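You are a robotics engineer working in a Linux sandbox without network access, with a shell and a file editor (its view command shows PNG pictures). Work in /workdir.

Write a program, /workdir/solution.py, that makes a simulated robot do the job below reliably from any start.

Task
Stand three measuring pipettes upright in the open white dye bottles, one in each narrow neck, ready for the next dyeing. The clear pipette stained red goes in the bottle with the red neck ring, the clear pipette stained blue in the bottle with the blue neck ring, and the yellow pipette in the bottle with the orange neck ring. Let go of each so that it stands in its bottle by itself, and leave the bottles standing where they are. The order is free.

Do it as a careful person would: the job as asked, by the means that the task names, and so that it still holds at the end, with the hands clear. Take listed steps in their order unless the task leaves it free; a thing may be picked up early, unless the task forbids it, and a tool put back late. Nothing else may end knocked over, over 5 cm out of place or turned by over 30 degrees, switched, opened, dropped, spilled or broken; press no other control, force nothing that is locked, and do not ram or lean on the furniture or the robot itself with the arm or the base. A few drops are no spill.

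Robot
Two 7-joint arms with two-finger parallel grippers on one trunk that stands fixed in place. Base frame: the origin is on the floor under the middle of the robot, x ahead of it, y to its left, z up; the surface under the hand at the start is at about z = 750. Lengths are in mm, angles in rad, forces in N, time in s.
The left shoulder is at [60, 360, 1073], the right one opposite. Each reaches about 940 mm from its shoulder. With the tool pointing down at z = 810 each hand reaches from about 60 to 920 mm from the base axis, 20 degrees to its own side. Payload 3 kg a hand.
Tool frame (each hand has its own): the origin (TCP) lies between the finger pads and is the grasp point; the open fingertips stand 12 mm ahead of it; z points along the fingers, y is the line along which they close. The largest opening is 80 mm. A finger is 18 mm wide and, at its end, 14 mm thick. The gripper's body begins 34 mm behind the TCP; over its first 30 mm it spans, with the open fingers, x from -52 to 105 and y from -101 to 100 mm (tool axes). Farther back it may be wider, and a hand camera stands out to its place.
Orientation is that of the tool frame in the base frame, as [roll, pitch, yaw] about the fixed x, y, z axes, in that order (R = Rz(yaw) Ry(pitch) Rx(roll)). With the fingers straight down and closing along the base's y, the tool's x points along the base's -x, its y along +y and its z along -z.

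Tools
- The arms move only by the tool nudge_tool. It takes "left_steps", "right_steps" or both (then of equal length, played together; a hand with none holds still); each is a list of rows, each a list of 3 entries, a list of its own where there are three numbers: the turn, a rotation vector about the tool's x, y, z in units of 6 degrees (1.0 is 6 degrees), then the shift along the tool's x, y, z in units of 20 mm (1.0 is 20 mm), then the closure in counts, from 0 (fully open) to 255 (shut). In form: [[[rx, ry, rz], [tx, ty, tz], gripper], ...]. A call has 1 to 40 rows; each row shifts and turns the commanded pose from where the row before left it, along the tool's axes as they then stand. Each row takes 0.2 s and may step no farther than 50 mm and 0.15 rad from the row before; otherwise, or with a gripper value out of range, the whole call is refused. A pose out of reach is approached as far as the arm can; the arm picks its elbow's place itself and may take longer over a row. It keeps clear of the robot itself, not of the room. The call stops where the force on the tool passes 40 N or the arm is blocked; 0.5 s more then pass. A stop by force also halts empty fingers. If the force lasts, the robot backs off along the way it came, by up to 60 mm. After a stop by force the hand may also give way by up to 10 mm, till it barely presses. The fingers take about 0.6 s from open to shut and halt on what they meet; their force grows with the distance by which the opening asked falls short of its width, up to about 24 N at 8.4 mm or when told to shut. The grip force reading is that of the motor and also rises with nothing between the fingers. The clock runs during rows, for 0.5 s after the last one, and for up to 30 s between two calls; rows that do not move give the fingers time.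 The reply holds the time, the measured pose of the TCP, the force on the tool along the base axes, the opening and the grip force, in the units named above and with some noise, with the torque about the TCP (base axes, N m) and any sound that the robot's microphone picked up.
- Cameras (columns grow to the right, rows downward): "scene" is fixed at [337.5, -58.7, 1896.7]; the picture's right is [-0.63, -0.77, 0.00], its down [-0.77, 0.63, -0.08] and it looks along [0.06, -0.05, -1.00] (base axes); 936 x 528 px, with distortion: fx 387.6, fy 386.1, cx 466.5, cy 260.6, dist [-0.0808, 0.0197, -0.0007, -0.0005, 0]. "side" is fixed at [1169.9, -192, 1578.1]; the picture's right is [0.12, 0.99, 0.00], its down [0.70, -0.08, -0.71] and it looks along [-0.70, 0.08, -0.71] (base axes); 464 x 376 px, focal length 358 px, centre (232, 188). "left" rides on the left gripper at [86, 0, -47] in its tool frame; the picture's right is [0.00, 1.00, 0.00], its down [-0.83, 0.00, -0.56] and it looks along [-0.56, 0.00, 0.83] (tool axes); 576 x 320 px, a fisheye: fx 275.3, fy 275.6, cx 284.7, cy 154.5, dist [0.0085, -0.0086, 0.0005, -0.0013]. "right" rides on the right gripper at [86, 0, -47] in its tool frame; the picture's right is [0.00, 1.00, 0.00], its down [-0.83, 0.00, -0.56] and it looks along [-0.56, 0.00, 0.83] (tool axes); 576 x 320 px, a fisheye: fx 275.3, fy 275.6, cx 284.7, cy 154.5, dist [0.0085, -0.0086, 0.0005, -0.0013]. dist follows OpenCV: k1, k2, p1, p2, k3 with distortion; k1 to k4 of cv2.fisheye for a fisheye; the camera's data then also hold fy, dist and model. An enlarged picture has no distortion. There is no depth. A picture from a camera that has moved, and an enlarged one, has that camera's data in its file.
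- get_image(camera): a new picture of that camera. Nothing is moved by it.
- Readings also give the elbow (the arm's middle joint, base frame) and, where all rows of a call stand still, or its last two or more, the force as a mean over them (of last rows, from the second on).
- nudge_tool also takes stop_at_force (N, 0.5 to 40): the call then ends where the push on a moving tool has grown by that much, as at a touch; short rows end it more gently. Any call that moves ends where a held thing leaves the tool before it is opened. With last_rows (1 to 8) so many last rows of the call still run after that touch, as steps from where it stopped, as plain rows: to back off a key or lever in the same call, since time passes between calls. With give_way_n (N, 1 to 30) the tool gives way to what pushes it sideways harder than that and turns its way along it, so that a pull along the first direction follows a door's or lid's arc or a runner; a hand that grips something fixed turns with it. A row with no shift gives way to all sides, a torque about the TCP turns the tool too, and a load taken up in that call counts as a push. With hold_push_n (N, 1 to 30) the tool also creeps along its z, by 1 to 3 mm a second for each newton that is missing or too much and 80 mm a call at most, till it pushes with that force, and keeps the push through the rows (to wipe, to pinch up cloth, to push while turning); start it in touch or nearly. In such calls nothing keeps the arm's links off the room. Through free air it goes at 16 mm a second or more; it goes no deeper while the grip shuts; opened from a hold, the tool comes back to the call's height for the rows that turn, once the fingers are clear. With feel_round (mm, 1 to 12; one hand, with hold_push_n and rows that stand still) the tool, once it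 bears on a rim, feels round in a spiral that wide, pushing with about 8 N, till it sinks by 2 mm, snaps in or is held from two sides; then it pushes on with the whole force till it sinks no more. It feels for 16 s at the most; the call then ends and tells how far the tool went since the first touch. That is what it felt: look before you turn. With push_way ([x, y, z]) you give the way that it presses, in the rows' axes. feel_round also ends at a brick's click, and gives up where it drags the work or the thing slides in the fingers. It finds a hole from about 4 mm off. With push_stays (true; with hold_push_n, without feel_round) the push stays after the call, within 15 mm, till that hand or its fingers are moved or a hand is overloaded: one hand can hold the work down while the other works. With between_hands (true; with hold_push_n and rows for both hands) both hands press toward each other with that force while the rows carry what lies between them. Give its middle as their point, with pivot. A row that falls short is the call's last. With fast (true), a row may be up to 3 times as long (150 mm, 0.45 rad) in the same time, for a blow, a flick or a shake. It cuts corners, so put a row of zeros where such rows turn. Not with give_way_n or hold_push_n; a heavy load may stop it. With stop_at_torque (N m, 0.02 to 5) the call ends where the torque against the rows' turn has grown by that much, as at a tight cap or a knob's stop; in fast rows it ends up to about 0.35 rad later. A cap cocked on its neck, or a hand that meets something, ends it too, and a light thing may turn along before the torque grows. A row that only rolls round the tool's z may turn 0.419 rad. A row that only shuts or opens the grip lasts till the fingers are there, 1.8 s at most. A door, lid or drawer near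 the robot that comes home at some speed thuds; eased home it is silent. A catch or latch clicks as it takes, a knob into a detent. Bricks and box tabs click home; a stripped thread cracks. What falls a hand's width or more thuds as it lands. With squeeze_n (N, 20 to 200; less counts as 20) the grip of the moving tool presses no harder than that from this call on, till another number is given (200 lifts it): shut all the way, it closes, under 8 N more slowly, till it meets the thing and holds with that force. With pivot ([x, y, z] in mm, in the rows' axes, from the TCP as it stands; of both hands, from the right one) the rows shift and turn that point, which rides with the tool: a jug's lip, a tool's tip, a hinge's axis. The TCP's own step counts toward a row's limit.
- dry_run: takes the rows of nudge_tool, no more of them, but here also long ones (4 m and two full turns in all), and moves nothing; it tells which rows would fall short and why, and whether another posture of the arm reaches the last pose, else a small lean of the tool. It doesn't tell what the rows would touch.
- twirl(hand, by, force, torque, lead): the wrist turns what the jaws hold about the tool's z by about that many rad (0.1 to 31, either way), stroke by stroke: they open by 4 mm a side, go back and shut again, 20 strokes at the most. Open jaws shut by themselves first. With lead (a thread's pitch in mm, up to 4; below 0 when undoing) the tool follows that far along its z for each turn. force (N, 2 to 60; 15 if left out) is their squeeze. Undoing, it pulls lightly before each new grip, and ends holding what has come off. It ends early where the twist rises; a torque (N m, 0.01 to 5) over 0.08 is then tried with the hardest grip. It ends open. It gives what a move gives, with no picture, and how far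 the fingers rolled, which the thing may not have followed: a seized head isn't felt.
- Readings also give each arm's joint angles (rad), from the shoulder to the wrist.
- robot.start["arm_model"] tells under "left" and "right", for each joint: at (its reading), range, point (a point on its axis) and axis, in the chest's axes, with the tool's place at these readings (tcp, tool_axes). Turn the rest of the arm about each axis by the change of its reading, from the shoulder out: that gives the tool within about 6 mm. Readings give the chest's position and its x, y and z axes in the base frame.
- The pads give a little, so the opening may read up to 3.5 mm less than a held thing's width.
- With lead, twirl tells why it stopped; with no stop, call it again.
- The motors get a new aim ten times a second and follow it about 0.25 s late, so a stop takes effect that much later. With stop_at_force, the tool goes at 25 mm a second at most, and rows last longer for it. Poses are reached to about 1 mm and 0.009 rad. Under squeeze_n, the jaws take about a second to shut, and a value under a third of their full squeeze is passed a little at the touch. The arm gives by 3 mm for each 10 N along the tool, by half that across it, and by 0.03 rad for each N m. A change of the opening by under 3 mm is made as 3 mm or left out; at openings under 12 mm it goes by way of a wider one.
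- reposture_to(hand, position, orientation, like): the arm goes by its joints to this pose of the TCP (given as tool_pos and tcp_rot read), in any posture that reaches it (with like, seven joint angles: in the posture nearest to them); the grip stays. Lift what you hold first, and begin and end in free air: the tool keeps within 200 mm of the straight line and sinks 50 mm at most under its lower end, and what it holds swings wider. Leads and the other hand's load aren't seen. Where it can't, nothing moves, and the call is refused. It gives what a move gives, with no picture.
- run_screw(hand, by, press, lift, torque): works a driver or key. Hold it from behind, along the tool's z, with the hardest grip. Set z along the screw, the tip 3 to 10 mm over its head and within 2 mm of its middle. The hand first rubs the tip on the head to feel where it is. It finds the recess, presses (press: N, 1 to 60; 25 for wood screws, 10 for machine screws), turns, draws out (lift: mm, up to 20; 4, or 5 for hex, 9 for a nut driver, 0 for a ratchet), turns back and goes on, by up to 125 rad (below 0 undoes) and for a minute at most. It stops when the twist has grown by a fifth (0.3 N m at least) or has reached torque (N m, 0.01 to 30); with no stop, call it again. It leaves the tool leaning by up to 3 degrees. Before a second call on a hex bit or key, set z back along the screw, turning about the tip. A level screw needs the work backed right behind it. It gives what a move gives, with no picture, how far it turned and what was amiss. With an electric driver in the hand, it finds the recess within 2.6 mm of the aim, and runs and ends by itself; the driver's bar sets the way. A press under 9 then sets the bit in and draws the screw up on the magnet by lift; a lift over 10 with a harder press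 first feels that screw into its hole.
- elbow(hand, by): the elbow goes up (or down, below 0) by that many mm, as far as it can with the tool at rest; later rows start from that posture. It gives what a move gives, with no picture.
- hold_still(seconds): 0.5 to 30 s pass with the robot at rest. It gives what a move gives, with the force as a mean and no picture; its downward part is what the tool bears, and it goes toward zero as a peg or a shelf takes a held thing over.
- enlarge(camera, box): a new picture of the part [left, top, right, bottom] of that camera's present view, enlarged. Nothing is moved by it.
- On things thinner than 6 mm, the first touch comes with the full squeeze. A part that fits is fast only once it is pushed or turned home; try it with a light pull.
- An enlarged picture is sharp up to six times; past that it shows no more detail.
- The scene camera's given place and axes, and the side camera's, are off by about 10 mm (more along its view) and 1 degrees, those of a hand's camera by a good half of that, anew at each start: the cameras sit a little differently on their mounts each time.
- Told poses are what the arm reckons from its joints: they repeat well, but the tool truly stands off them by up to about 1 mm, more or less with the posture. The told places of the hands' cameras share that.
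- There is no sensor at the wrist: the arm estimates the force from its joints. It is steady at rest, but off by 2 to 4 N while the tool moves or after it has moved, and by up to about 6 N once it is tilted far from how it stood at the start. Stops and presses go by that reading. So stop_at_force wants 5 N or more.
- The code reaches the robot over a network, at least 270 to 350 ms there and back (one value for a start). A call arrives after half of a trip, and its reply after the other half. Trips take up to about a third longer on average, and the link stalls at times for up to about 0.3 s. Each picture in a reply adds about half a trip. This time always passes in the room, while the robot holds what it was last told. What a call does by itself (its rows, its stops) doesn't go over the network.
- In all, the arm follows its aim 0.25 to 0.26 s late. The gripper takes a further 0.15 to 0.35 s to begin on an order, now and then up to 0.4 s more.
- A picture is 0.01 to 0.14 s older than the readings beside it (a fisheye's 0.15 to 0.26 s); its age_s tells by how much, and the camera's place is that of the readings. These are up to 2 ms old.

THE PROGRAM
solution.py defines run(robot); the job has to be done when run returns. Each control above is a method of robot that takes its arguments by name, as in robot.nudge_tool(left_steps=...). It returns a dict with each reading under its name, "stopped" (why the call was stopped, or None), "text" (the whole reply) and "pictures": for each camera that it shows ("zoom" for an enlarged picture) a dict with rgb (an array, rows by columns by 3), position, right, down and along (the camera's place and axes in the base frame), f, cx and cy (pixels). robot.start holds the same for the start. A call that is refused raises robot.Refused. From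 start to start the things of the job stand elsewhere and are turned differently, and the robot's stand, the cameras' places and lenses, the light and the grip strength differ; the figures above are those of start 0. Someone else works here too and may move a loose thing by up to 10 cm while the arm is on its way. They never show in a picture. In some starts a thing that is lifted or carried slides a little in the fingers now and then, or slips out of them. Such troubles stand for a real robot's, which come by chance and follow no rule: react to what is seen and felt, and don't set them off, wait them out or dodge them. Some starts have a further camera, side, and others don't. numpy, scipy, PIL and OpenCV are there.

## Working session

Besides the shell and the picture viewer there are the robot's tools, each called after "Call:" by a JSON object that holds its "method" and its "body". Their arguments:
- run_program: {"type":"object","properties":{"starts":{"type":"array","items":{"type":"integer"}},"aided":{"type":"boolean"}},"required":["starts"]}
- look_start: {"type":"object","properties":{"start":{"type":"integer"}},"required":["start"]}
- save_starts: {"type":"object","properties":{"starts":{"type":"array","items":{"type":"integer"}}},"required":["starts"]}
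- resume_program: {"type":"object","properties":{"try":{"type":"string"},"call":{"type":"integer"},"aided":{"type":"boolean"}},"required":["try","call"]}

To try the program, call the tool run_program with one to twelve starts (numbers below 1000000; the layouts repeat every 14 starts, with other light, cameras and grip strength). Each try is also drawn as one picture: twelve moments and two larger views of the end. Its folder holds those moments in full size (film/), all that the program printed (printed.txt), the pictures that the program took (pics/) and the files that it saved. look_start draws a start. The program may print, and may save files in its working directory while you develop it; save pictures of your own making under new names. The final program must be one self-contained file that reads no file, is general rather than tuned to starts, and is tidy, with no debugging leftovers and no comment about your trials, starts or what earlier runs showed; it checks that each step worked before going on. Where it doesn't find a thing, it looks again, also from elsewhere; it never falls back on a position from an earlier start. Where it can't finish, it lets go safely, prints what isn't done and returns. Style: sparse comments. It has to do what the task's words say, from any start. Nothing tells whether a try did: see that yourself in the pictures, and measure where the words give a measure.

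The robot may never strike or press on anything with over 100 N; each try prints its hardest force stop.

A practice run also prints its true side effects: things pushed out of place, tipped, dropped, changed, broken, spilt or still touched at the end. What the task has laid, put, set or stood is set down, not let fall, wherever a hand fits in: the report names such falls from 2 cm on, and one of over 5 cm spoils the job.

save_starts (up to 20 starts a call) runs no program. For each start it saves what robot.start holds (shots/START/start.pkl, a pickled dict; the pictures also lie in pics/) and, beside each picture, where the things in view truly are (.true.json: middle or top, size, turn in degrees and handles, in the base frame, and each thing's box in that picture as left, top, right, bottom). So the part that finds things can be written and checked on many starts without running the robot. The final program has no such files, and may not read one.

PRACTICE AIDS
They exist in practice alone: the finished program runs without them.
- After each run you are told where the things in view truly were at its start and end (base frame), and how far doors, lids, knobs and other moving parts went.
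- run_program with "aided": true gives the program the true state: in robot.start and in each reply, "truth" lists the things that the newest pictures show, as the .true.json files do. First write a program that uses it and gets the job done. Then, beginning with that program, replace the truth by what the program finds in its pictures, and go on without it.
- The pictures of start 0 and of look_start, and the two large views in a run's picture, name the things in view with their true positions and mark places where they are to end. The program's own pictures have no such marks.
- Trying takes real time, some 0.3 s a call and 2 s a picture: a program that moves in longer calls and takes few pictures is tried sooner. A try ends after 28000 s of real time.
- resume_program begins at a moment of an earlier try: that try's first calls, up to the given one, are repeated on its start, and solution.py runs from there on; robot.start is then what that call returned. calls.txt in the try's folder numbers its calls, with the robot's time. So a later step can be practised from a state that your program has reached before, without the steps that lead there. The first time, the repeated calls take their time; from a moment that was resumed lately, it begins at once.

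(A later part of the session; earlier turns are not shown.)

```bash
cd /workdir && cat src/42_bottles.py src/43_held.py src/44_relief.py src/50_terrain.py src/60_motion.py
```

```text
# ---------------------------------------------------------------- finding the bottles

def bottle_outline():
    """Rows of (radius, depth under the rim, azimuth from the side that faces the eye, whether it runs upright)."""
    whole, near = rad(np.arange(0, 360, 12)), rad(np.arange(-90, 91, 10))
    flanks = rad([-90, 90])
    return np.vstack([grid([BORE], [0.3], whole, [0]), grid([NECK], [0], near + np.pi, [0]),
                      grid([NECK], [RING_DROP], near, [0]), grid([RING], [RING_DROP + 2], near, [0]),
                      grid([NECK], (3, 6, 9), flanks, [1]), grid([BODY], np.arange(SHOULDER_DROP, 90, 8), flanks, [1])])


BOTTLE_OUTLINE = bottle_outline()


def facing(view, rim):
    return np.arctan2(view.position[1] - rim[..., 1], view.position[0] - rim[..., 0])


def bottle_support(views, rims, blur):
    """For each place of the rim, the share of the bottle's outline that lies on edges."""
    radius, drop, azimuth, upright = BOTTLE_OUTLINE.T[..., None]
    support = 0.0
    for view in views:
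        outward = heading(azimuth[:, 0] + facing(view, rims)[:, None])
        points = rims[:, None] + radius * outward - drop * UP
        support += edge_support(view, points, np.where(upright, UP, np.cross(UP, outward)), blur).mean(1)
    return support / len(views)


def ring_colours(views, rim):
    """For each colour the share of the neck ring that has it, with white above and below."""
    shares = []
    for view in views:
        outward = heading(facing(view, rim) + rad(np.arange(-45, 46, 5)))
        neck, ring, shoulder = (view.sample(view.rgb, rim + radius * outward - drop * UP) for radius, drop in
                                ((NECK, 4), ((NECK + RING) / 2, RING_DROP + 0.7), (BODY - 1.5, SHOULDER_DROP - 7)))
        white = np.all([(np.ptp(part, axis=1) < 0.35 * part.max(1)) & (part.min(1) > 50) for part in (neck, shoulder)], 0)
        shares.append([(white & has_hue(ring, window, 0.4 * ring.max(1))).mean() for window in RING_HUES.values()])
    return dict(zip(RING_HUES, np.mean(shares, 0)))


def fit_bottle(views, rim, reach=2.0):
    """The rim's middle near that place, and how well the outline fits there."""
    for spread, blur in ((reach, 1.0), (0.6, 0.4)):
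        rim = rim + climb(lambda x: bottle_support(views, rim + x, blur), [spread, spread, 0.7], 6, 64)
    return rim, bottle_support(views, rim[None], 0.0)[0]


def find_bottles(views):
    """For each ring colour, the rim of the bottle that has it."""
    level, cell = TABLE + BOTTLE_HEIGHT, 0.8
    x, y = (np.indices((41, 41))[::-1] - 20) * cell
    band = np.exp(-((np.hypot(x, y) - (BORE + NECK) / 2) / 1.2) ** 2)
    template = np.dstack([x * x - y * y, 2 * x * y]) * (band / (x * x + y * y + 1e-9) / band.sum())[..., None]
    found = {}
    for view in views:
        bounds = view.footprint(level)
        field = edge_field(view.flatten(view.rgb, bounds, level, cell))
        match = cv2.matchTemplate(field, template.astype(np.float32), cv2.TM_CCORR)
        y, x = np.nonzero((match == cv2.dilate(match, np.ones((15, 15), np.uint8))) & (match > 0.2))
        for i in np.argsort(-match[y, x])[:6]:
            guess = np.array([*(bounds[:2] + cell * np.array([x[i] + 20, y[i] + 20])), level])
            witnesses = [other for other in views if other.shows(guess - grid((-12, 12), (-12, 12), (0, 25))).all()]
            if not witnesses or any(np.linalg.norm(guess - rim) < 8 for rim, _ in found.values()):
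                continue
            rim, support = fit_bottle(witnesses, guess, 3.0)
            for colour, share in ring_colours(witnesses, rim).items():
                if share > 0.3 and support > 0.25 and share + support > found.get(colour, (None, 0))[1]:
                    found[colour] = rim, share + support
    return {colour: rim for colour, (rim, _) in found.items()}


# ---------------------------------------------------------------- a pipette in the fingers or in a bottle

def free_part(outline, load):
    """The rows of an outline that the fingers neither hide nor squeeze."""
    u, pinch = outline[:, 0], load.place_of(np.zeros(3))
    return outline[(np.abs(u - pinch) > 15) & ((pinch < BULB_FROM) | (u < BULB_FROM - 6))]


def fit_load(views, arm):
    """The pose in the tool frame of the pipette that the hand holds, searched round the one expected."""
    load = arm.load
    pinch, square = load.place_of(np.zeros(3)), unit(np.cross([0.0, 1.0, 0.0], load.axis))
    outline = free_part(pipette_outline(5.0), load)
    pitch, yaw, lift, shift = grid(rad(np.arange(-30, 31, 1.5)), rad(np.arange(-9, 10, 1.5)),
                                   np.arange(-8, 9, 2), (-2.5, 0, 2.5)).T[..., None]
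    axes = unit(load.axis + np.tan(pitch) * square + np.tan(yaw) * [0, 1, 0])
    middles = load.at(pinch) + lift * square + shift * [0, 1, 0] - pinch * axes
    doubt = (0.25 * np.abs(pitch) + 0.5 * np.abs(yaw) + 0.008 * np.abs(lift))[:, 0]

    def support(middles, axes, outline, blur):
        return rod_support(views, arm.p + middles @ arm.R.T, axes @ arm.R.T, outline, blur).mean(1)

    best = (support(middles, axes, outline, 1.2) * (1 - doubt)).argmax()
    outline, slides = free_part(OUTLINE, load), np.arange(-30, 31.0)[:, None]
    middles, axes = middles[best] + slides * axes[best], np.tile(axes[best], (len(slides), 1))
    best = (support(middles, axes, outline, 0.8) * (1 - 0.003 * np.abs(slides[:, 0]))).argmax()
    rod = Rod(middles[best], axes[best]).from_tool(arm.p, arm.R)
    return fit_rod(views, rod, ((1.2, 0.8), (0.6, 0.4)), outline).to_tool(arm.p, arm.R)


def fit_standing(views, rim):
    """The best fit of a pipette that leans in the bottle, by its bulb above the rim."""
    outline = OUTLINE[OUTLINE[:, 0] > BOTTLE_DEPTH - HALF + 2]
    x, y, lean_x, lean_y, z = grid(*[np.arange(-6, 7, 1.5)] * 2, *[np.linspace(-0.2, 0.2, 5)] * 2, (-1, 2, 5, 8)).T
    axes = unit(np.column_stack([lean_x, lean_y, np.ones(len(x))]))
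    middles = rim + np.column_stack([x, y, z]) + (HALF - BOTTLE_DEPTH) * axes
    best = (rod_support(views, middles, axes, outline, 0.8) @ np.where(outline[:, 0] == CAP, 2.5, 1.0)).argmax()
    return fit_rod(views, Rod(middles[best], axes[best]), ((0.8, 0.4),), outline)


# ---------------------------------------------------------------- heights from several pictures

def smooth_choice(cost, step=0.06, jump=0.7):
    """The cheapest level for each cell, where neighbours prefer to agree (semi-global matching)."""
    total = np.zeros_like(cost)
    for source, target in ((cost, total), (cost.transpose(1, 0, 2), total.transpose(1, 0, 2))):
        for way in (1, -1):
            running = np.zeros_like(source[0])
            for row, sums in zip(source[::way], target[::way]):
                running -= running.min(1, keepdims=True)
                padded = np.pad(running, ((0, 0), (1, 1)), constant_values=jump)
                running = row + np.minimum(np.minimum(running, jump), np.minimum(padded[:, 2:], padded[:, :-2]) + step)
                sums += running
    return total.argmin(2)


def appearance(view, hidden):
    """Half-size channels to compare: two tints, brightness and fine detail; zero where a thing is to be ignored."""
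    seen = view.seen.copy()
    for rod in hidden:
        for u in np.arange(-HALF, HALF, 2.0):
            radius = (radius_at(u) + 2.5) / view.pixel_size(rod.at(u))
            cv2.circle(seen, tuple(int(v) for v in np.rint(view.project(rod.at(u)))), int(radius) + 2, 0, -1)
    weight = seen[..., None].astype(np.float32)

    def blurred(image, sigma):
        return cv2.GaussianBlur(image * weight, (0, 0), sigma) / (cv2.GaussianBlur(weight, (0, 0), sigma)[..., None] + 1e-6)

    tone, broad = (blurred(np.log(view.rgb + 25), sigma)[::2, ::2] for sigma in (1.2, 4.2))
    light, detail = tone.mean(2), (tone - broad).mean(2)
    look = np.dstack([2.0 * (tone[..., 0] - tone[..., 1]), 2.0 * (tone[..., 2] - tone[..., 1]),
                      0.7 * light, 0.3 * detail / (np.abs(detail) + 0.04)])
    return (look + 10) * weight[::2, ::2]


def surface_heights(view, others, looks):
    """For each pixel of a view the height of what it shows, and whether another view sees that too."""
    levels = np.concatenate([1060 - 1 / np.linspace(1 / 1060, 1 / 315, 24), TABLE + np.arange(0, 124, 3.0)])
    own, double = looks[view], np.diag([2.0, 2.0, 1.0])
    costs, shared = [], []
    for z in levels:
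        to_plane = np.linalg.inv(view.homography(z)) @ double
        flats = [warp(looks[other], np.linalg.inv(double) @ other.homography(z) @ to_plane, own.shape[1::-1])
                 for other in others]
        gaps = [cv2.transform(cv2.absdiff(flat, own), np.ones((1, 4))) for flat in flats]
        gaps = np.sort([cv2.blur(np.where(gap > 8, np.float32(0.4), np.minimum(gap, 0.8)), (3, 3)) for gap in gaps], 0)
        costs.append(gaps[:2].mean(0) + 1e-4 * max(z - TABLE, 0))
        shared.append(np.any([flat[..., 0] > 5 for flat in flats], 0))
    choice = smooth_choice(np.dstack(costs))
    known = np.take_along_axis(np.array(shared), choice[None], 0)[0] & (own[..., 0] > 5)
    return cv2.medianBlur(levels[choice].astype(np.float32), 3), known


def neighbours(view, views):
    """The views that share the most of the table with this one."""
    bounds = view.footprint(TABLE)
    own = view.flatten(view.seen, bounds, TABLE, 10)
    others = [other for other in views if np.linalg.norm(other.position - view.position) > 50]
    return sorted(others, key=lambda other: -int((own & other.flatten(other.seen, bounds, TABLE, 10)).sum()))[:4]


def relief(views, bounds, cell, hidden):
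    """For each cell of these bounds the height above which the views see free air; not a number if they don't."""
    looks = {view: appearance(view, hidden) for view in views}
    depths = []
    for view in views:
        heights, known = surface_heights(view, neighbours(view, views), looks)
        depths.append(cv2.resize((2000 - heights) * known, view.seen.shape[::-1], interpolation=cv2.INTER_NEAREST))
    result, air = TABLE, 0.0
    x, y = np.meshgrid(np.arange(bounds[0], bounds[2], cell), np.arange(bounds[1], bounds[3], cell))
    for z in TABLE + np.arange(0, 127, 2.0):
        seen = 2000 - np.array([view.flatten(depth, bounds, z, cell) for view, depth in zip(views, depths)])
        free, solid = (seen < z - 1.5).sum(0), (np.abs(seen - z) <= 2.5).sum(0)
        standing = (free == 0) & (air < 8) | (solid > 0) & (free < 2) & (air < 8) & (z < TABLE + 62)
        filled = standing | (solid > 1) & (free <= solid) & (air < 56)
        for rod in hidden:
            offsets = np.dstack([x, y, np.full(x.shape, z)]) - rod.middle
            along = np.clip(offsets @ rod.axis, -HALF, HALF)
            filled &= np.linalg.norm(offsets - along[..., None] * rod.axis, axis=2) > radius_at(along) + 7
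        air = np.where(filled, 0.0, air + 2.0 * (free > 1))
        result = np.where(filled, z, result)
    result = cv2.medianBlur(result.astype(np.float32), 3)
    witnesses = np.min([sum(view.flatten(view.seen, bounds, level, cell) for view in views)
                        for level in (TABLE, TABLE + 60)], 0)
    return np.where((witnesses > 1) & (result < z), result - 1.5, np.nan)


# ---------------------------------------------------------------- what stands on the table

class Terrain:
    """Heights over the table. What has not been measured counts as cluttered, more so far from the work."""

    CELL = 2.0
    ORIGIN = np.array([0.0, -900.0])
    SHAPE = (900, 650)

    def __init__(self):
        self.y, self.x = np.indices(self.SHAPE) * self.CELL + self.ORIGIN[::-1, None, None]
        self.measured = np.full(self.SHAPE, np.nan, np.float32)
        self.bottles, self.filled, self.work = {}, set(), []
        self.spread = {}

    def changed(self):
        self.spread = {}

    def mark(self, ring, filled):
        self.filled = self.filled | {ring} if filled else self.filled - {ring}
        self.changed()

    def cells(self, points):
        cells = np.rint((np.asarray(points)[..., :2] - self.ORIGIN) / self.CELL).astype(int)
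        cells = np.clip(cells, 0, np.array(self.SHAPE[::-1]) - 1)
        return cells[..., 1], cells[..., 0]

    def measure(self, views, middle, reach, hidden=()):
        rows, columns = self.cells([middle[:2] - reach, middle[:2] + reach])
        bounds = (self.ORIGIN + self.CELL * np.column_stack([columns, rows])).ravel()
        heights = relief(views, bounds, self.CELL, hidden)
        np.copyto(self.measured[slice(*rows), slice(*columns)], heights, where=~np.isnan(heights))
        self.changed()

    def leave_out(self, rod):
        """Put in the pipette's place what lies on either side of it, and level the ground that it lies on."""
        side, width = across(rod.axis)[0], 11.0
        offsets = np.dstack([self.x - rod.middle[0], self.y - rod.middle[1]])
        u, v = offsets @ rod.axis[:2] / (rod.axis[:2] @ rod.axis[:2]), offsets @ side[:2]
        ground = min(rod.at(BULB)[2] - radius_at(BULB), TABLE + 4)
        self.measured[(self.measured < ground + 5.5) & (np.hypot(u, v) < 200)] = ground
        strip = (np.abs(u) < HALF + 10) & (np.abs(v) < width)
        u, share = u[strip], 0.5 + 0.5 * v[strip] / width
        left, right = (self.measured[self.cells(rod.at(u) + sign * width * side)] for sign in (1, -1))
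        under = np.maximum(rod.at(u)[:, 2] - radius_at(u), ground)
        beside = np.minimum(share * left + (1 - share) * right, self.measured[strip])
        self.measured[strip] = np.where(np.abs(v[strip]) < 8, np.fmin(beside, under), beside)
        self.changed()

    def heights(self, reach):
        """The highest thing within that reach of each cell."""
        if reach not in self.spread:
            size = 2 * int(round(reach / self.CELL)) + 1
            disc = cv2.getStructuringElement(cv2.MORPH_ELLIPSE, (size, size))
            self.spread[reach] = cv2.dilate(self.heights(0), disc) if reach else self.compose()
        return self.spread[reach]

    def compose(self):
        away = np.full(self.SHAPE, np.inf)
        for point in self.work + list(self.bottles.values()):
            away = np.minimum(away, np.hypot(self.x - point[0], self.y - point[1]))
        heights = TABLE + np.interp(away, (130, 170, 240, 300), (60, 120, 120, 265))
        heights = np.where(np.isnan(self.measured), heights, self.measured)
        for colour, rim in self.bottles.items():
            r = np.hypot(self.x - rim[0], self.y - rim[1])
            shape = rim[2] - np.interp(r, (NECK, NECK + 1, RING + 1, BODY + 1), (0, 15, 17, SHOULDER_DROP - 6))
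            heights = np.where(r < BODY + 1, shape, heights)
            heights[r < BODY + 9] = np.minimum(heights, shape)[r < BODY + 9]
            if colour in self.filled:
                heights[r < BODY] = rim[2] + 2 * HALF - BOTTLE_DEPTH + 6
        return heights.astype(np.float32)

    def clearance(self, points, reach):
        return points[..., 2] - self.heights(reach)[self.cells(points)]


# ---------------------------------------------------------------- moving and looking

class Body:
    """Both arms with their cameras; every move is checked against the terrain and the other arm."""

    def __init__(self, robot):
        self.robot = robot
        self.arms = {side: Arm(robot.start, side) for side in SIDES}
        self.cameras = {side: Camera(robot.start["pictures"][side], self.arms[side]) for side in SIDES}
        self.terrain = Terrain()
        self.random = np.random.default_rng(0)

    def other(self, arm):
        return self.arms[OTHER[arm.side]]

    def call(self, control, **arguments):
        try:
            reply = getattr(self.robot, control)(**arguments)
        except self.robot.Refused as refusal:
            raise NoWay(f"{control} was refused: {refusal}") from None
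        for arm in self.arms.values():
            arm.read(reply)
        return reply

    def nudge(self, arm, steps, **options):
        closure = int(round(255 * (1 - arm.opening / 80)))
        rows = [[[float(v) for v in spin / rad(6)], [float(v) for v in shift / 20], closure] for spin, shift in steps]
        return self.call("nudge_tool", **{arm.side + "_steps": rows}, **options)

    def slide(self, arm, p, R=None, step=30.0, touch=None):
        """Move the tool in a straight line; says whether it got there."""
        R = arm.R if R is None else R
        spin, shift = Rotation.from_matrix(arm.R.T @ R).as_rotvec(), arm.R.T @ (p - arm.p)
        count = min(int(max(np.linalg.norm(shift) / step, np.linalg.norm(spin) / 0.1)) + 1, 40)
        steps = [(spin / count, turn(-spin * i / count) @ shift / count) for i in range(count)]
        reply = self.nudge(arm, steps, **({"stop_at_force": touch} if touch else {}))
        return not reply["stopped"] and np.linalg.norm(arm.p - p) < 4

    def grip(self, arm, opening):
        arm.opening = opening
        still = [(np.zeros(3), np.zeros(3))]
        self.nudge(arm, still * (6 if opening == 0 else 2), squeeze_n=SQUEEZE)

    def room(self, arm, q, other_q=None):
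        """The least clearance that postures leave for a move through free air, above where a bottle might stand."""
        other = self.other(arm)
        centres, radii = arm.balls(q, with_load=True)
        above = np.minimum(self.terrain.clearance(centres, 50), centres[..., 2] - TABLE - BOTTLE_HEIGHT) - radii
        loads = slice(LINK_BALLS.stop + len(HAND_BALLS), None)
        above[:, loads] = np.minimum(self.terrain.clearance(centres, 16), centres[..., 2] - TABLE - BOTTLE_HEIGHT)[:, loads]
        gap = arms_gap(arm, q, other, other.q if other_q is None else other_q)
        return np.min([above[:, 3:].min(1), own_gap(arm, q), gap - 10], axis=0)

    def link_room(self, arm, q):
        """The least clearance of the forearm and wrist, for postures with the hand down among the things."""
        centres, radii = arm.balls(q)
        return (self.terrain.clearance(centres, 50) - radii)[:, 3:LINK_BALLS.stop].min(1)

    def skin_room(self, p, R, skin, reach):
        return self.terrain.clearance(place(p, R, skin), reach).min(1)

    def postures(self, arm, p, R):
        """For each pose the most comfortable posture and its cost, infinite where there is none."""
        seeds = arm.seeds(p, R)
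        count = seeds.shape[1]
        q, arrived = arm.inverse(np.repeat(p, count, 0), np.repeat(R, count, 0), seeds.reshape(-1, 7))
        cost = np.where(arrived & (own_gap(arm, q) > 0), arm.strain(q) + 0.08 * np.abs(q - arm.q).sum(1), np.inf)
        best = cost.reshape(-1, count).argmin(1) + count * np.arange(len(p))
        return q[best], cost[best]

    def route(self, arm, goal):
        """Postures that lead to the goal by straight joint moves, or None."""
        start_room, goal_room = self.room(arm, np.array([arm.q, goal]))

        def free(a, b):
            q = np.linspace(a, b, int(np.abs(b - a).max() / 0.04) + 2)
            need = np.minimum(15.0, np.minimum(start_room - 3 + 60 * np.abs(q - arm.q).max(1),
                                               goal_room - 3 + 60 * np.abs(q - goal).max(1)))
            return (self.room(arm, q) >= need).all()

        if free(arm.q, goal):
            return [goal]
        share = self.random.uniform(0.1, 0.9, (300, 1))
        vias = share * arm.q + (1 - share) * goal + self.random.normal(0, 0.35, (300, 7)) - [0, 0.2, 0, 0, 0, 0, 0]
        vias = np.clip(vias, arm.low + 0.2, arm.high - 0.2)
        vias = vias[(self.room(arm, vias) > 30) & (vias[:, 3] > 0.8)]
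        vias = vias[np.argsort(np.linalg.norm(vias - arm.q, axis=1) + np.linalg.norm(vias - goal, axis=1))][:60]
        firsts = [via for via in vias if free(arm.q, via)]
        for via in firsts:
            if free(via, goal):
                return [via, goal]
        lasts = [via for via in vias if free(via, goal)]
        return next(([a, b, goal] for a in firsts[:8] for b in lasts[:8] if free(a, b)), None)

    def swing(self, arm, goal):
        """Go to a posture through free air, in legs short enough to stay near a straight line."""
        route = self.route(arm, goal)
        if route is None:
            raise NoWay(f"the {arm.side} arm has no free way")
        for posture in route:
            start = arm.q
            for legs in range(1, 6):
                path = arm.forward(np.linspace(start, posture, 8 * legs + 1))[0]
                bows = [path[i:i + 9] - np.linspace(path[i], path[i + 8], 9) for i in range(0, 8 * legs, 8)]
                if np.linalg.norm(bows, axis=-1).max() < 100 and np.min(bows, (0, 1))[2] > -30:
                    break
            for q in np.linspace(start, posture, legs + 1)[1:]:
                p, R = arm.forward(q)[:2]
                reply = self.call("reposture_to", hand=arm.side, position=p[0].tolist(), like=q.tolist(),
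                                  orientation=Rotation.from_matrix(R[0]).as_euler("xyz").tolist())
                if reply["stopped"]:
                    raise Setback(f"the {arm.side} arm was stopped: {reply['stopped']}")

    def go(self, arm, p, R, extra=0.0, reserved=()):
        """Go to the cheapest of these poses that has room, also for postures reserved for the other arm."""
        q, cost = self.postures(arm, p, R)
        for other_q in (self.other(arm).q, *reserved):
            cost[self.room(arm, q, other_q) < 10] = np.inf
        for i in np.argsort(cost + extra)[:min(np.isfinite(cost).sum(), 6)]:
            with contextlib.suppress(NoWay):
                self.swing(arm, q[i])
                return True
        return False

    def standoff(self, arm, p, R, q, way):
        """The nearest posture with free air round it, straight along that way from the pose; or None."""
        distances = np.arange(0, 261, 20.0)
        postures, arrived = arm.inverse(p + distances[:, None] * way, R, np.tile(q, (len(distances), 1)))
        good = np.minimum.accumulate(arrived) & (self.room(arm, postures) > 14)
        return postures[good.argmax()] if good.any() else None

    def withdraw(self, arm, way=UP):
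        """Slide out into free air."""
        if self.room(arm, arm.q[None])[0] < 8:
            posture = self.standoff(arm, arm.p, arm.R, arm.q, way)
            self.slide(arm, arm.p + 60 * way if posture is None else arm.forward(posture)[0][0], step=20.0)

    def park(self, arm):
        spots = arm.shoulder + grid((380, 450), (0, 80 * np.sign(arm.shoulder[1])), (150, 220))
        if np.linalg.norm(spots - arm.p, axis=1).min() > 20:
            self.go(arm, spots, np.tile(np.diag([-1.0, 1.0, -1.0]), (len(spots), 1, 1)), 0.2 * np.arange(len(spots)))

    def camera_poses(self, arm, target, eyes, spins):
        """Tool poses that put the camera at each eye, facing the target, for each spin about the line of sight."""
        camera = self.cameras[arm.side]
        eyes, spins = np.repeat(eyes, len(spins), 0), np.tile(spins, len(eyes))
        along = unit(target - eyes)
        right = unit(np.cross(heading(spins) - 0.5 * along * [0, 0, 1], along))
        R = np.stack([right, np.cross(along, right), along], -1) @ turn([rad(-6), 0, 0]) @ camera.axes.T
        return eyes - R @ camera.offset, R

    def look_from(self, arm, target, eyes, extra, spins=rad(np.arange(0, 360, 30)), reserved=()):
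        """Bring the camera to the cheapest of these eyes; says whether there was one."""
        if arm.opening < 80:
            self.grip(arm, 80.0)
        p, R = self.camera_poses(arm, target, eyes, spins)
        return len(eyes) > 0 and self.go(arm, p, R, np.repeat(extra, len(spins)), reserved)

    def snap(self, arm, points, margin=0.0):
        camera = self.cameras[arm.side]
        reply = self.robot.enlarge(camera=arm.side, box=camera.box_round(arm, points, margin))
        return View(reply["pictures"]["zoom"], camera, (arm.p, arm.R), arm.width)
```

```bash
cd /workdir && cat src/70_plans.py src/75_look.py src/80_job.py
```

```text
# ---------------------------------------------------------------- choosing grips and poses

def grips_on(rod, u, slant, roll, flip):
    """Tool poses that pinch the pipette at u, and the ways of approach square to it.

    At no slant the fingers point along the pipette to its tip, with no roll they come from above,
    and with a positive flip the camera is on the tip's side."""
    u, slant, roll, flip = (np.asarray(part, float)[:, None] for part in np.broadcast_arrays(u, slant, roll, flip))
    level, upper = across(rod.axis)
    inward = -np.cos(roll) * upper - np.sin(roll) * level
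    z = np.sin(slant) * inward - np.cos(slant) * rod.axis
    x = -flip * (np.sin(slant) * rod.axis + np.cos(slant) * inward)
    return rod.at(u[:, 0]), np.stack([x, np.cross(z, x), z], -1), inward


def poses_holding(load, middles, axes, spins):
    """Tool poses that give a held pipette these middles and axes, each with its spin about the axis."""
    middles, axes, spins = np.broadcast_arrays(middles, axes, np.asarray(spins)[:, None])
    R = turn(axes * spins) @ np.array([turn_between(load.axis, axis) for axis in axes])
    return middles - R @ load.middle, R


def second_grips(load):
    """Where the other hand can take a held pipette by its bulb: poses in the holder's tool frame, and costs."""
    rolls = rad(np.arange(0, 360, 30))
    level, upper = across(load.axis)
    first = np.arctan2(level[1], upper[1])
    p, R, _ = grips_on(load, BULB_GRIP + 2, 0.0, first + rolls, 1.0)
    skin = np.vstack([PALM_SKIN, finger_skin(TAKING_OPENING, 6)])
    boxes = np.vstack([hand_boxes(40), finger_boxes(6)])
    gaps = np.min([box_distance(place(p + shift, R, skin), boxes).min(1)
                   for shift in (0, 40 * load.axis, 40 * UP)], axis=0)
    cost = 0.8 * np.abs(np.sin(rolls)) + 0.1 * np.maximum(14 - gaps, 0)
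    return p[gaps > 5], R[gaps > 5], cost[gaps > 5]


class Planner(Body):
    """Chooses among sampled poses by cost; after setbacks the costs are jittered so that other ones get a turn."""

    def __init__(self, robot):
        super().__init__(robot)
        self.jitter = 0.0

    def shaken(self, cost):
        return cost + self.jitter * self.random.random(cost.shape)

    def working_postures(self, arm, p, R):
        q, cost = self.postures(arm, p, R)
        other = self.other(arm)
        return q, np.where((self.link_room(arm, q) > 5) & (arms_gap(arm, q, other, other.q) > 15), cost, np.inf)

    def plan_standing(self, arm, load, rim):
        """The best pose with the pipette on the bottle's floor, or as near to it as the fingers can go."""
        p, R = poses_holding(load, rim + (HALF - BOTTLE_DEPTH + 2) * UP, UP, rad(np.arange(0, 360, 10)))
        fall = np.maximum(3 - self.skin_room(p, R, finger_skin(RELEASE_OPENING, 6), 2), 0)
        fall = np.maximum(fall, 6 - self.skin_room(p, R, PALM_SKIN, 6))
        p, R, fall = p[fall < 12] + fall[fall < 12, None] * UP, R[fall < 12], fall[fall < 12]
        if not len(p):
            return None
        q, cost = self.working_postures(arm, p, R)
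        cost[~arm.inverse(p + (BOTTLE_DEPTH + HOVER) * UP, R, q)[1]] = np.inf
        cost += 0.05 * np.clip(15 - self.skin_room(p, R, PALM_SKIN, 20), 0, 20) + 0.2 * fall
        best = self.shaken(cost).argmin()
        return Standing(cost[best], p[best], R[best], q[best], fall[best]) if np.isfinite(cost[best]) else None

    def standing_cost(self, arm, load, rim):
        """What it costs to stand the pipette, allowing that it may pitch a little in the fingers."""
        spins = turn(np.outer(rad([0, -8, 8]), [0, 1, 0]))
        plans = [self.plan_standing(arm, load.from_tool(np.zeros(3), spin), rim) for spin in spins]
        return np.mean([plan.cost if plan else 2 * HANDOVER_COST for plan in plans]) if plans[0] else np.inf

    def swivels_freely(self, rod, u, skew):
        """Whether the pipette has room to turn on the table about the place u."""
        places = np.arange(-HALF, HALF + 1, 4.0)
        swept = rod.at(u) + (rod.at(places) - rod.at(u)) @ turn(np.outer(np.linspace(0, -skew, 16), UP))
        return self.terrain.clearance(swept, 10).min() > -4

    def free_grips(self, rod):
        """Grips on a lying pipette that leave the hand clear; one that is skewed swivels it as the fingers shut."""
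        lying = rod.at(BULB)[2] < TABLE + 13
        rolls = rad([0, -4, 4] if lying else [0, -12, 12, -24, 24, -36, 36])
        rows = np.vstack([grid([BULB_GRIP], rad([30, 45, 60, 75, 90]), rolls, (1, -1)),
                          grid(np.arange(-48, 23, 10), rad([60, 75, 90, 105, 120]), rolls, (1, -1))])
        u, slant, roll, _ = rows.T
        centres, square, square_inward = grips_on(rod, *rows.T)
        styles = [(34.0, 0.0, 0.0), (24.0, 0.0, 0.5)]
        styles += [(34 + 0.3 * abs(skew), rad(skew), 0.5 + abs(skew) / 30) for skew in (-42, -30, -15, 15, 30, 42) if lying]
        found = []
        for opening, skew, surcharge in styles:
            R, inward = turn(skew * UP) @ square, square_inward @ turn(skew * UP).T
            skin = np.vstack([finger_skin(opening), finger_skin(2 * radius_at(BULB))])
            shallow = np.maximum(0.5 - self.skin_room(centres, R, skin, 2), 0) / -inward[:, 2]
            bite = 12 * np.sin(slant) + 9 * np.abs(np.cos(slant)) - shallow
            p = centres - shallow[:, None] * inward
            for i in np.nonzero(bite > np.where(u > BULB_FROM, 3.8, 2.4))[0]:
                path, turns = p[i] - np.outer((0, APPROACH / 2, APPROACH), inward[i]), np.tile(R[i], (3, 1, 1))
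                load = rod.to_tool(centres[i] - shallow[i] * square_inward[i], square[i])
                if (self.skin_room(path, turns, PALM_SKIN, 4).min() < 3
                        or self.skin_room(path[1:], turns[1:], skin, 2).min() < 1
                        or box_distance(load.at(np.linspace(-HALF, HALF, 38)), PALM_BOXES).min() < 10
                        or skew and not self.swivels_freely(rod, u[i], skew)):
                    continue
                tight = (np.clip(10 - self.skin_room(path[:1], turns[:1], PALM_SKIN, 12)[0], 0, 15) / 15
                         + np.clip(-self.skin_room(path[:1], turns[:1], skin, 6)[0], 0, 6) / 8)
                cost = surcharge + tight + 0.25 * max(8 - bite[i], 0) + 1.5 * roll[i] ** 2
                found.append(Grip(cost, p[i], R[i], inward[i], opening, load, tuple(rows[i, [0, 1, 3]])))
        return found

    def plan_grip(self, rod, rim):
        """The hand, the grip and the posture above it that lead to the bottle most easily."""
        grips = self.free_grips(rod)
        if not grips:
            raise Setback("no grip has room round the pipette")
        options = []
        for arm in self.arms.values():
            q, cost = self.working_postures(arm, np.array([g.p for g in grips]), np.array([g.R for g in grips]))
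            cost = self.shaken(cost + [grip.cost for grip in grips])
            onward = {}
            for i in np.argsort(cost)[:np.isfinite(cost).sum()]:
                grip = grips[i]
                if grip.kind not in onward and grip.kind[0] > BULB_FROM:
                    onward[grip.kind] = self.standing_cost(arm, grip.load, rim)
                elif grip.kind not in onward and len(onward) < 24:
                    onward[grip.kind] = HANDOVER_COST + min(second_grips(grip.load)[2], default=np.inf)
                options.append((cost[i] + onward.get(grip.kind, np.inf), arm, grip, q[i]))
        for cost, arm, grip, q in sorted(options, key=lambda option: option[0])[:25]:
            arm.load = grip.load
            posture = self.standoff(arm, grip.p - APPROACH * grip.inward, grip.R, q, UP)
            arm.load = None
            if np.isfinite(cost) and posture is not None and self.route(arm, posture) is not None:
                return arm, grip, posture
        raise Setback("neither hand reaches a grip on the pipette")

    def plan_handover(self, giver, taker):
        """A posture in which the giver offers the bulb to the taker."""
        grips = second_grips(giver.load)
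        x, z, swerve, rise, spins = grid((480, 580), (TABLE + 215, TABLE + 270), rad([-30, 0, 30]), rad([30, 55]),
                                         rad(np.arange(0, 360, 30))).T
        axes = heading(np.sign(taker.shoulder[1]) * np.pi / 2 + swerve, rise)
        p, R = poses_holding(giver.load, np.column_stack([x, 0.1 * giver.shoulder[1] + 0 * x, z]), axes, spins)
        q, cost = self.postures(giver, p, R)
        cost = self.shaken(np.where(self.room(giver, q) > 14, cost + (z - z.min()) / 200, np.inf))
        pairs = grid(np.argsort(cost)[:min(np.isfinite(cost).sum(), 50)], range(len(grips[0]))).astype(int)
        if len(pairs):
            i, j = pairs.T
            other_q, other_cost = self.postures(taker, p[i] + np.einsum("nij,nj->ni", R[i], grips[0][j]), R[i] @ grips[1][j])
            clear = (arms_gap(giver, q[i], taker, other_q, hands=False) > 20) & (self.link_room(taker, other_q) > 30)
            total = np.where(clear, cost[i] + other_cost + grips[2][j], np.inf)
            best = total.argmin()
            if np.isfinite(total[best]):
                return q[i[best]]
        raise Setback("the hands find no way to pass the pipette")

    def plan_taking(self, giver, taker):
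        """The taker's pose on the bulb that is offered, and a posture in free air behind it."""
        p, R, cost = second_grips(giver.load)
        if len(cost):
            p, R = giver.p + p @ giver.R.T, giver.R @ R
            q, strain = self.postures(taker, p, R)
            clear = (arms_gap(taker, q, giver, giver.q, hands=False) > 10) & (self.link_room(taker, q) > 20)
            cost = self.shaken(np.where(clear, cost + strain, np.inf))
        for i in np.argsort(cost)[:np.isfinite(cost).sum()]:
            posture = self.standoff(taker, p[i] - 50 * R[i, :, 2], R[i], q[i], -R[i, :, 2])
            if posture is not None and self.route(taker, posture) is not None:
                return p[i], R[i], posture
        raise Setback("the other hand does not reach the bulb")

    def plan_laying(self, arm):
        """A pose with the held pipette low over a free part of the table, and a posture in free air above it."""
        count = 1500
        known = np.column_stack([self.terrain.x.ravel(), self.terrain.y.ravel()])
        known = known[(self.terrain.heights(50).ravel() < TABLE + 9) & (known[:, 0] > min(rim[0] for rim in self.terrain.bottles.values()) + 80)]
        middles = np.column_stack([self.random.choice(known, count), np.full(count, TABLE)])
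        azimuth, spins = self.random.uniform(0, 2 * np.pi, (2, count))
        p, R = poses_holding(arm.load, middles, heading(azimuth, rad(self.random.choice((2, 2, 10, 20), count))), spins)
        own = arm.load.at(np.arange(-HALF, HALF + 1, 4.0))
        lift = -np.min([self.skin_room(p, R, own, 10) - 4, self.skin_room(p, R, finger_skin(30, 6), 4) - 1,
                        self.skin_room(p, R, PALM_SKIN, 10) - 4], axis=0)
        flat = self.terrain.heights(20)[self.terrain.cells(place(p, R, own))].max(1) < TABLE + 9
        lift_cost = lift / 4 + 20 * ~flat
        few = np.argsort(lift_cost)[:150]
        p, R = p[few] + lift[few, None] * UP, R[few]
        q, cost = self.working_postures(arm, p, R)
        cost += lift_cost[few]
        for i in np.argsort(cost)[:min(np.isfinite(cost).sum(), 20)]:
            posture = self.standoff(arm, p[i], R[i], q[i], UP)
            if posture is not None and self.route(arm, posture) is not None:
                return p[i], R[i], posture
        raise Setback("there is no free place to lay the pipette")


# ---------------------------------------------------------------- looking for things

# For the left hand, mirrored for the right: x and y of the spot looked at, azimuth, tilt and spin of the camera.
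SURVEY = ((420, 230, 0, 5, 0), (430, 20, 90, 15, 60), (780, 30, 0, 25, 20), (780, 290, 0, 25, -30),
          (600, 170, 180, 25, 120))


def sight_blocked(arm, eyes, points):
    """For each eye the share of the points that this arm hides."""
    lines = points[:, None] + np.linspace(0.03, 1, 30)[:, None] * (eyes[:, None, None] - points[:, None])
    centres, radii = arm.balls(arm.q[None])
    links = np.linalg.norm(lines[..., None, :] - centres[0, LINK_BALLS], axis=-1) - radii[LINK_BALLS]
    gaps = np.minimum(box_distance((lines - arm.p) @ arm.R, hand_boxes(arm.width)), links.min(-1))
    return (gaps.min(2) < 4).mean(1)


class Observer(Planner):
    """Keeps what the hands' cameras have shown: the bottles, the terrain and the likely places of the pipettes."""

    def __init__(self, robot):
        super().__init__(robot)
        self.calibration = Calibration(list(self.cameras.values()))
        self.sightings = {colour: [] for colour in BOTTLE_FOR}
        self.surveys = 0

    def free_arms(self, point):
        """The empty hands, the one nearer to the point first."""
        arms = [arm for arm in self.arms.values() if not arm.load]
        return sorted(arms, key=lambda arm: np.linalg.norm(arm.shoulder - point))

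    def survey(self):
        """Look over the whole table, each time from somewhat different places."""
        views, spread = [], min(self.surveys, 1)
        self.surveys += 1
        for arm in self.free_arms(-UP):
            self.park(self.other(arm))
            mirror = np.sign(arm.shoulder[1])
            for row in SURVEY:
                x, y, azimuth, tilt, spin = row + spread * self.random.normal(0, (50, 50, 40, 5, 10))
                target = np.array([x, mirror * y, TABLE + 20])
                eyes = target - np.outer((440, 490), heading(rad(-mirror * azimuth), rad(tilt - 90)))
                spins = rad(-mirror * (spin + np.array([0, -15, 15, -40, 40])))
                if self.look_from(arm, target, eyes, np.array([0.0, 2.0]), spins):
                    views.append(self.snap(arm, target, 230))
            balance_colours(self.cameras[arm.side], views)
        self.calibration.add(views)
        self.terrain.bottles.update(find_bottles(views))
        rods = find_rods(views)
        self.sightings = {colour: stained(views, rods, colour, 0.25)[:2] for colour in BOTTLE_FOR}
        self.terrain.work = [rods[0].middle for rods in self.sightings.values() if rods]
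        self.terrain.measure(views, np.array([640.0, 0.0]), 600)

    def note_bottles(self, views):
        """Take over the bottles' places from these views; gives the ring colours seen."""
        known = self.terrain.bottles
        found = {ring: rim for ring, rim in find_bottles(views).items()
                 if np.linalg.norm(rim - known.get(ring, rim)) < 140}
        known.update(found)
        self.terrain.changed()
        return set(found)

    def views_round(self, target):
        """Four pictures of a spot on the table from round about it."""
        views = []
        azimuth, tilt, distance = grid(rad(np.arange(0, 360, 30)), rad([8, 20, 30]), (320, 390)).T
        sights = heading(azimuth, np.pi / 2 - tilt)
        for arm in self.free_arms(target):
            self.park(self.other(arm))
            while len(views) < 4:
                cost = self.shaken((distance - 320) / 100 + 2 * np.abs(tilt - rad(22)))
                for view in views:
                    apart = np.linalg.norm(sights - unit(view.position - target), axis=1)
                    cost = cost + np.interp(apart, (0.15, 0.25, 0.55), (50, 4, 0))
                few = np.argsort(cost)[:min((cost < 20).sum(), 36)]
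                if not self.look_from(arm, target, target + (distance[:, None] * sights)[few], cost[few]):
                    break
                views.append(self.snap(arm, target, 170))
            if len(views) >= 3:
                return views
        raise Setback("the cameras cannot get round the pipette")

    def locate(self, colour):
        """The pipette's pose from close by, with the terrain round it."""
        if not self.sightings[colour] or BOTTLE_FOR[colour] not in self.terrain.bottles:
            self.survey()
        if BOTTLE_FOR[colour] not in self.terrain.bottles:
            raise Setback(f"the bottle with the {BOTTLE_FOR[colour]} ring is not in sight")
        sightings = self.sightings[colour]
        while sightings:
            guess = sightings.pop(0)
            target = guess.at(CAP) - 50 * unit(guess.axis * [1, 1, 0])
            views = self.views_round(target)
            self.calibration.add(views)
            self.note_bottles(views)
            rods = stained(views, find_rods(views, target), colour, 0.3)
            sightings[:0] = rods[:1]
            if rods and rods[0].score > 0.42 and np.linalg.norm(rods[0].at(CAP - 50) - target) < 45:
                self.terrain.work.append(rods[0].middle)
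                self.terrain.mark(BOTTLE_FOR[colour], filled=False)
                self.terrain.measure(views, target, 190, rods[:1])
                self.terrain.leave_out(rods[0])
                return rods[0]
            if rods and rods[0].distance(guess) < 10:
                sightings.pop(0)
        raise Setback("the pipette is not in sight")

    def still_there(self, arm, rod):
        """Whether the hand's own camera sees the pipette where it lay."""
        view = self.snap(arm, rod.at(np.array([-HALF, HALF])), 40)
        seen = fit_rod([view], rod, ((1.0, 0.8), (0.5, 0.4)))
        side = unit(np.cross(rod.axis, rod.middle - view.position))
        return seen.score > 0.25 and abs((seen.at(seen.place_of(arm.p)) - rod.middle) @ side) < 4

    def watch(self, arm, points, sideways, reserved=()):
        """Two pictures of these points from apart, best taken along sideways, with the other arm's postures kept free."""
        target = points.mean(0)
        azimuth, elevation, distance = grid(rad(np.arange(0, 360, 15)), rad([25, 38, 52]), (270, 340)).T
        sights = heading(azimuth, elevation)
        eyes = target + distance[:, None] * sights
        cost = (6 * sight_blocked(self.other(arm), eyes, points) + elevation + (distance - 270) / 200
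                + np.maximum(np.linalg.norm(eyes - arm.shoulder, axis=1) - 650, 0) / 100)
        cost, extra = self.shaken(cost), 2 * (1 - np.abs(sights @ sideways))
        views = []
        for _ in range(2):
            order = np.argsort(cost + extra)
            if not any(self.look_from(arm, target, eyes[few], (cost + extra)[few], reserved=reserved)
                       for few in (order[:36], order[36:100])):
                raise Setback(f"the {arm.side} camera finds no place to watch from")
            views.append(self.snap(arm, points, 60))
            apart = np.linalg.norm(np.cross(sights, unit(views[0].position - target)), axis=1)
            extra = extra / 2 + np.interp(apart, (0.25, 0.45, 0.75), (20, 3, 0))
        return views

    def measure_load(self, arm, views):
        """Find how the pipette sits in the fingers; gives how far sideways its ends are from where they were thought."""
        self.check_hold(arm)
        ends = arm.held().at(np.array([-HALF, HALF]))
        load = fit_load(views + [self.snap(arm, ends, 40)], arm)
        if load.score < 0.2:
            raise Setback("the pipette does not show clearly in the fingers")
        shifts = np.cross(load.at(np.array([-HALF, HALF])) - arm.load.middle, arm.load.axis)
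        arm.load = load
        return np.linalg.norm(shifts, axis=1).max()

    def check_hold(self, arm):
        if not arm.holds():
            raise Setback("the pipette is not in the fingers")

    def stands(self, colour):
        """Whether the pictures show a bulb rising from this pipette's bottle."""
        ring = BOTTLE_FOR[colour]
        if ring not in self.terrain.bottles:
            return False
        rim = self.terrain.bottles[ring]
        arm = self.free_arms(rim)[0]
        self.park(self.other(arm))
        views = self.watch(arm, rim + np.outer((-20, 0, 20, 40), UP), np.zeros(3))
        if ring not in self.note_bottles(views) or fit_standing(views, self.terrain.bottles[ring]).score < 0.4:
            return False
        self.terrain.mark(ring, filled=True)
        return True


# ---------------------------------------------------------------- the job

class Job(Observer):
    def pick(self, colour):
        """Take the pipette from where it lies; gives the hand that holds it."""
        rod = self.locate(colour)
        for arm in self.arms.values():
            self.park(arm)
        arm, grip, posture = self.plan_grip(rod, self.terrain.bottles[BOTTLE_FOR[colour]])
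        self.grip(arm, grip.opening)
        self.swing(arm, posture)
        if not self.slide(arm, grip.p - APPROACH * grip.inward, grip.R, touch=TOUCH):
            raise Setback("the hand met something on its way down")
        if not self.still_there(arm, rod):
            raise Setback("the pipette has moved")
        beyond = 2.5 * grip.inward * (rod.at(BULB)[2] < TABLE + 13)
        if not self.slide(arm, grip.p + beyond, grip.R, step=2.0, touch=TOUCH):
            if (grip.p - arm.p) @ grip.inward > 3.5:
                raise Setback("the fingers met something beside the pipette")
            self.slide(arm, arm.p - 0.5 * grip.inward, grip.R)
        self.grip(arm, 0)
        self.check_hold(arm)
        arm.load, self.sightings[colour] = grip.load, []
        self.withdraw(arm)
        self.check_hold(arm)
        return arm

    def hand_over(self, giver):
        """Pass a pipette held by its stem to the other hand, which takes the bulb; gives that hand."""
        taker = self.other(giver)
        self.park(taker)
        self.swing(giver, self.plan_handover(giver, taker))
        self.check_hold(giver)
        self.measure_load(giver, self.watch(taker, giver.held().at(np.arange(-50, 71, 20)), giver.R[:, 1]))
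        p, R, posture = self.plan_taking(giver, taker)
        self.grip(taker, TAKING_OPENING)
        self.swing(taker, posture)
        try:
            self.slide(taker, p - 50 * R[:, 2], R, touch=TOUCH)
            if self.measure_load(giver, [self.snap(taker, giver.held().at(np.array([0, HALF])), 40)]) > 5:
                raise Setback("the pipette has shifted in the fingers")
            if not self.slide(taker, p, R, touch=TOUCH):
                raise Setback("the hands met")
            self.grip(taker, 0)
            self.check_hold(taker)
        except Setback:
            self.grip(taker, TAKING_OPENING)
            self.withdraw(taker, -R[:, 2])
            raise
        taker.load, giver.load = giver.held().to_tool(taker.p, taker.R), None
        self.grip(giver, 34.0)
        self.withdraw(giver, -giver.R[:, 2])
        self.park(giver)
        self.check_hold(taker)
        return taker

    def hover(self, arm, rim):
        """Hold the pipette upright with its tip over the rim; gives the pose that it is to be lowered to."""
        plan = self.plan_standing(arm, arm.load, rim)
        above = (BOTTLE_DEPTH + HOVER) * UP
        if plan and np.linalg.norm(plan.p + above - arm.p) < 40 and np.trace(arm.R.T @ plan.R) > 2.85:
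            self.slide(arm, plan.p + above, plan.R)
            return plan
        self.park(self.other(arm))
        plan = self.plan_standing(arm, arm.load, rim)
        if not plan:
            raise Setback("the hand has no room at the bottle")
        self.swing(arm, arm.inverse(plan.p + above, plan.R, plan.q[None])[0][0])
        return plan

    def aim(self, arm, ring):
        """Hover and correct till the other hand sees the pipette in line with the neck; gives the way down."""
        for _ in range(5):
            plan = self.hover(arm, self.terrain.bottles[ring])
            self.check_hold(arm)
            points = self.terrain.bottles[ring] + np.outer((-10, 0, 20, 45, 70, 95), UP)
            views = self.watch(self.other(arm), points, arm.R[:, 1], [plan.q, (plan.q + arm.q) / 2])
            self.measure_load(arm, views)
            if ring not in self.note_bottles(views):
                self.survey()
                continue
            misses = arm.held().at(np.array([-HALF, BULB_FROM])) - self.terrain.bottles[ring]
            depth = misses[0, 2] + BOTTLE_DEPTH - 2 - plan.fall
            if np.linalg.norm(misses[:, :2], axis=1).max() < 4 and misses[0, 2] > 8 and depth < arm.p[2] - plan.p[2] + 6:
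                return -np.append(misses[:, :2].mean(0), min(depth, arm.p[2] - plan.p[2]))
        raise Setback("the pipette does not come to rest over the neck")

    def stand(self, arm, colour):
        """Lower the held pipette into its bottle and let go."""
        ring = BOTTLE_FOR[colour]
        way = self.aim(arm, ring)
        rim, bottom, R = self.terrain.bottles[ring], arm.p + way, arm.R
        if not self.slide(arm, arm.p + np.append(way[:2], rim[2] + 5 - arm.held().at(-HALF)[2]), R, touch=TOUCH):
            raise Setback("the hand met something over the bottle")
        view = self.snap(self.other(arm), rim + np.outer((-10, 95), UP), 60)
        seen, support = fit_bottle([view], rim, 1.0)
        if support < 0.2 or np.linalg.norm(np.cross(seen - rim, unit(rim - view.position))) > 3:
            raise Setback("the bottle has moved")
        if self.measure_load(arm, [view]) > 4:
            raise Setback("the pipette has shifted in the fingers")
        if not self.slide(arm, bottom, R, touch=TOUCH) and arm.p[2] - bottom[2] > 15:
            raise Setback("the pipette met something in the neck")
        self.check_hold(arm)
        self.let_go(arm, RELEASE_OPENING)
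        self.slide(arm, arm.p + 70 * UP, R, step=15.0)
        self.terrain.mark(ring, filled=True)
        self.withdraw(arm)

    def let_go(self, arm, opening):
        self.grip(arm, opening)
        arm.load = None

    def put_down(self, arm, colour):
        """Lay the held pipette on a free part of the table."""
        self.park(self.other(arm))
        p, R, posture = self.plan_laying(arm)
        self.swing(arm, posture)
        self.slide(arm, p, R, touch=TOUCH)
        self.sightings[colour] = [arm.held()]
        self.let_go(arm, 30.0)
        self.withdraw(arm)

    def recover(self):
        """Bring both hands into free air, and open those that have lost their hold."""
        for arm in self.arms.values():
            if arm.opening == 0 and not (arm.load and arm.holds()):
                self.let_go(arm, 30.0)
            self.withdraw(arm)

    def holder(self):
        return next((arm for arm in self.arms.values() if arm.load), None)

    def place(self, colour):
        """One attempt at a pipette, from wherever the last one ended."""
        arm = self.holder() or self.pick(colour)
        if arm.load.place_of(np.zeros(3)) < BULB_FROM + 4:
            arm = self.hand_over(arm)
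        self.stand(arm, colour)

    def attempt(self, colour, step, *arguments):
        """Run a step and give its answer; after a setback, clear the hands and give False."""
        try:
            return step(*arguments) is not False
        except Setback as setback:
            print(f"{colour} pipette: {setback}")
            with contextlib.suppress(Setback):
                self.recover()
            return False

    def deliver(self, colour, boldness):
        """Try a few times to stand one pipette, and end with empty hands."""
        for tries in range(3):
            self.jitter = 0.5 * (tries + boldness)
            if self.attempt(colour, self.place, colour):
                break
            if not self.holder() and not self.sightings[colour] and self.attempt(colour, self.stands, colour):
                break
        for _ in range(4):
            if self.holder():
                self.attempt(colour, self.put_down, self.holder(), colour)

    def work(self):
        missing = ["yellow", "red", "blue"]
        for boldness in range(4):
            for colour in missing:
                if not self.holder():
                    self.deliver(colour, boldness)
            self.jitter = 0.0
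            missing = [colour for colour in BOTTLE_FOR if not self.attempt(colour, self.stands, colour)]
            if not missing:
                break
        for arm in self.arms.values():
            with contextlib.suppress(Setback):
                self.park(arm)
        for colour in missing:
            print(f"Not done: the {colour} pipette is not seen standing in the bottle with the {BOTTLE_FOR[colour]} ring.")


def run(robot):
    Job(robot).work()
```

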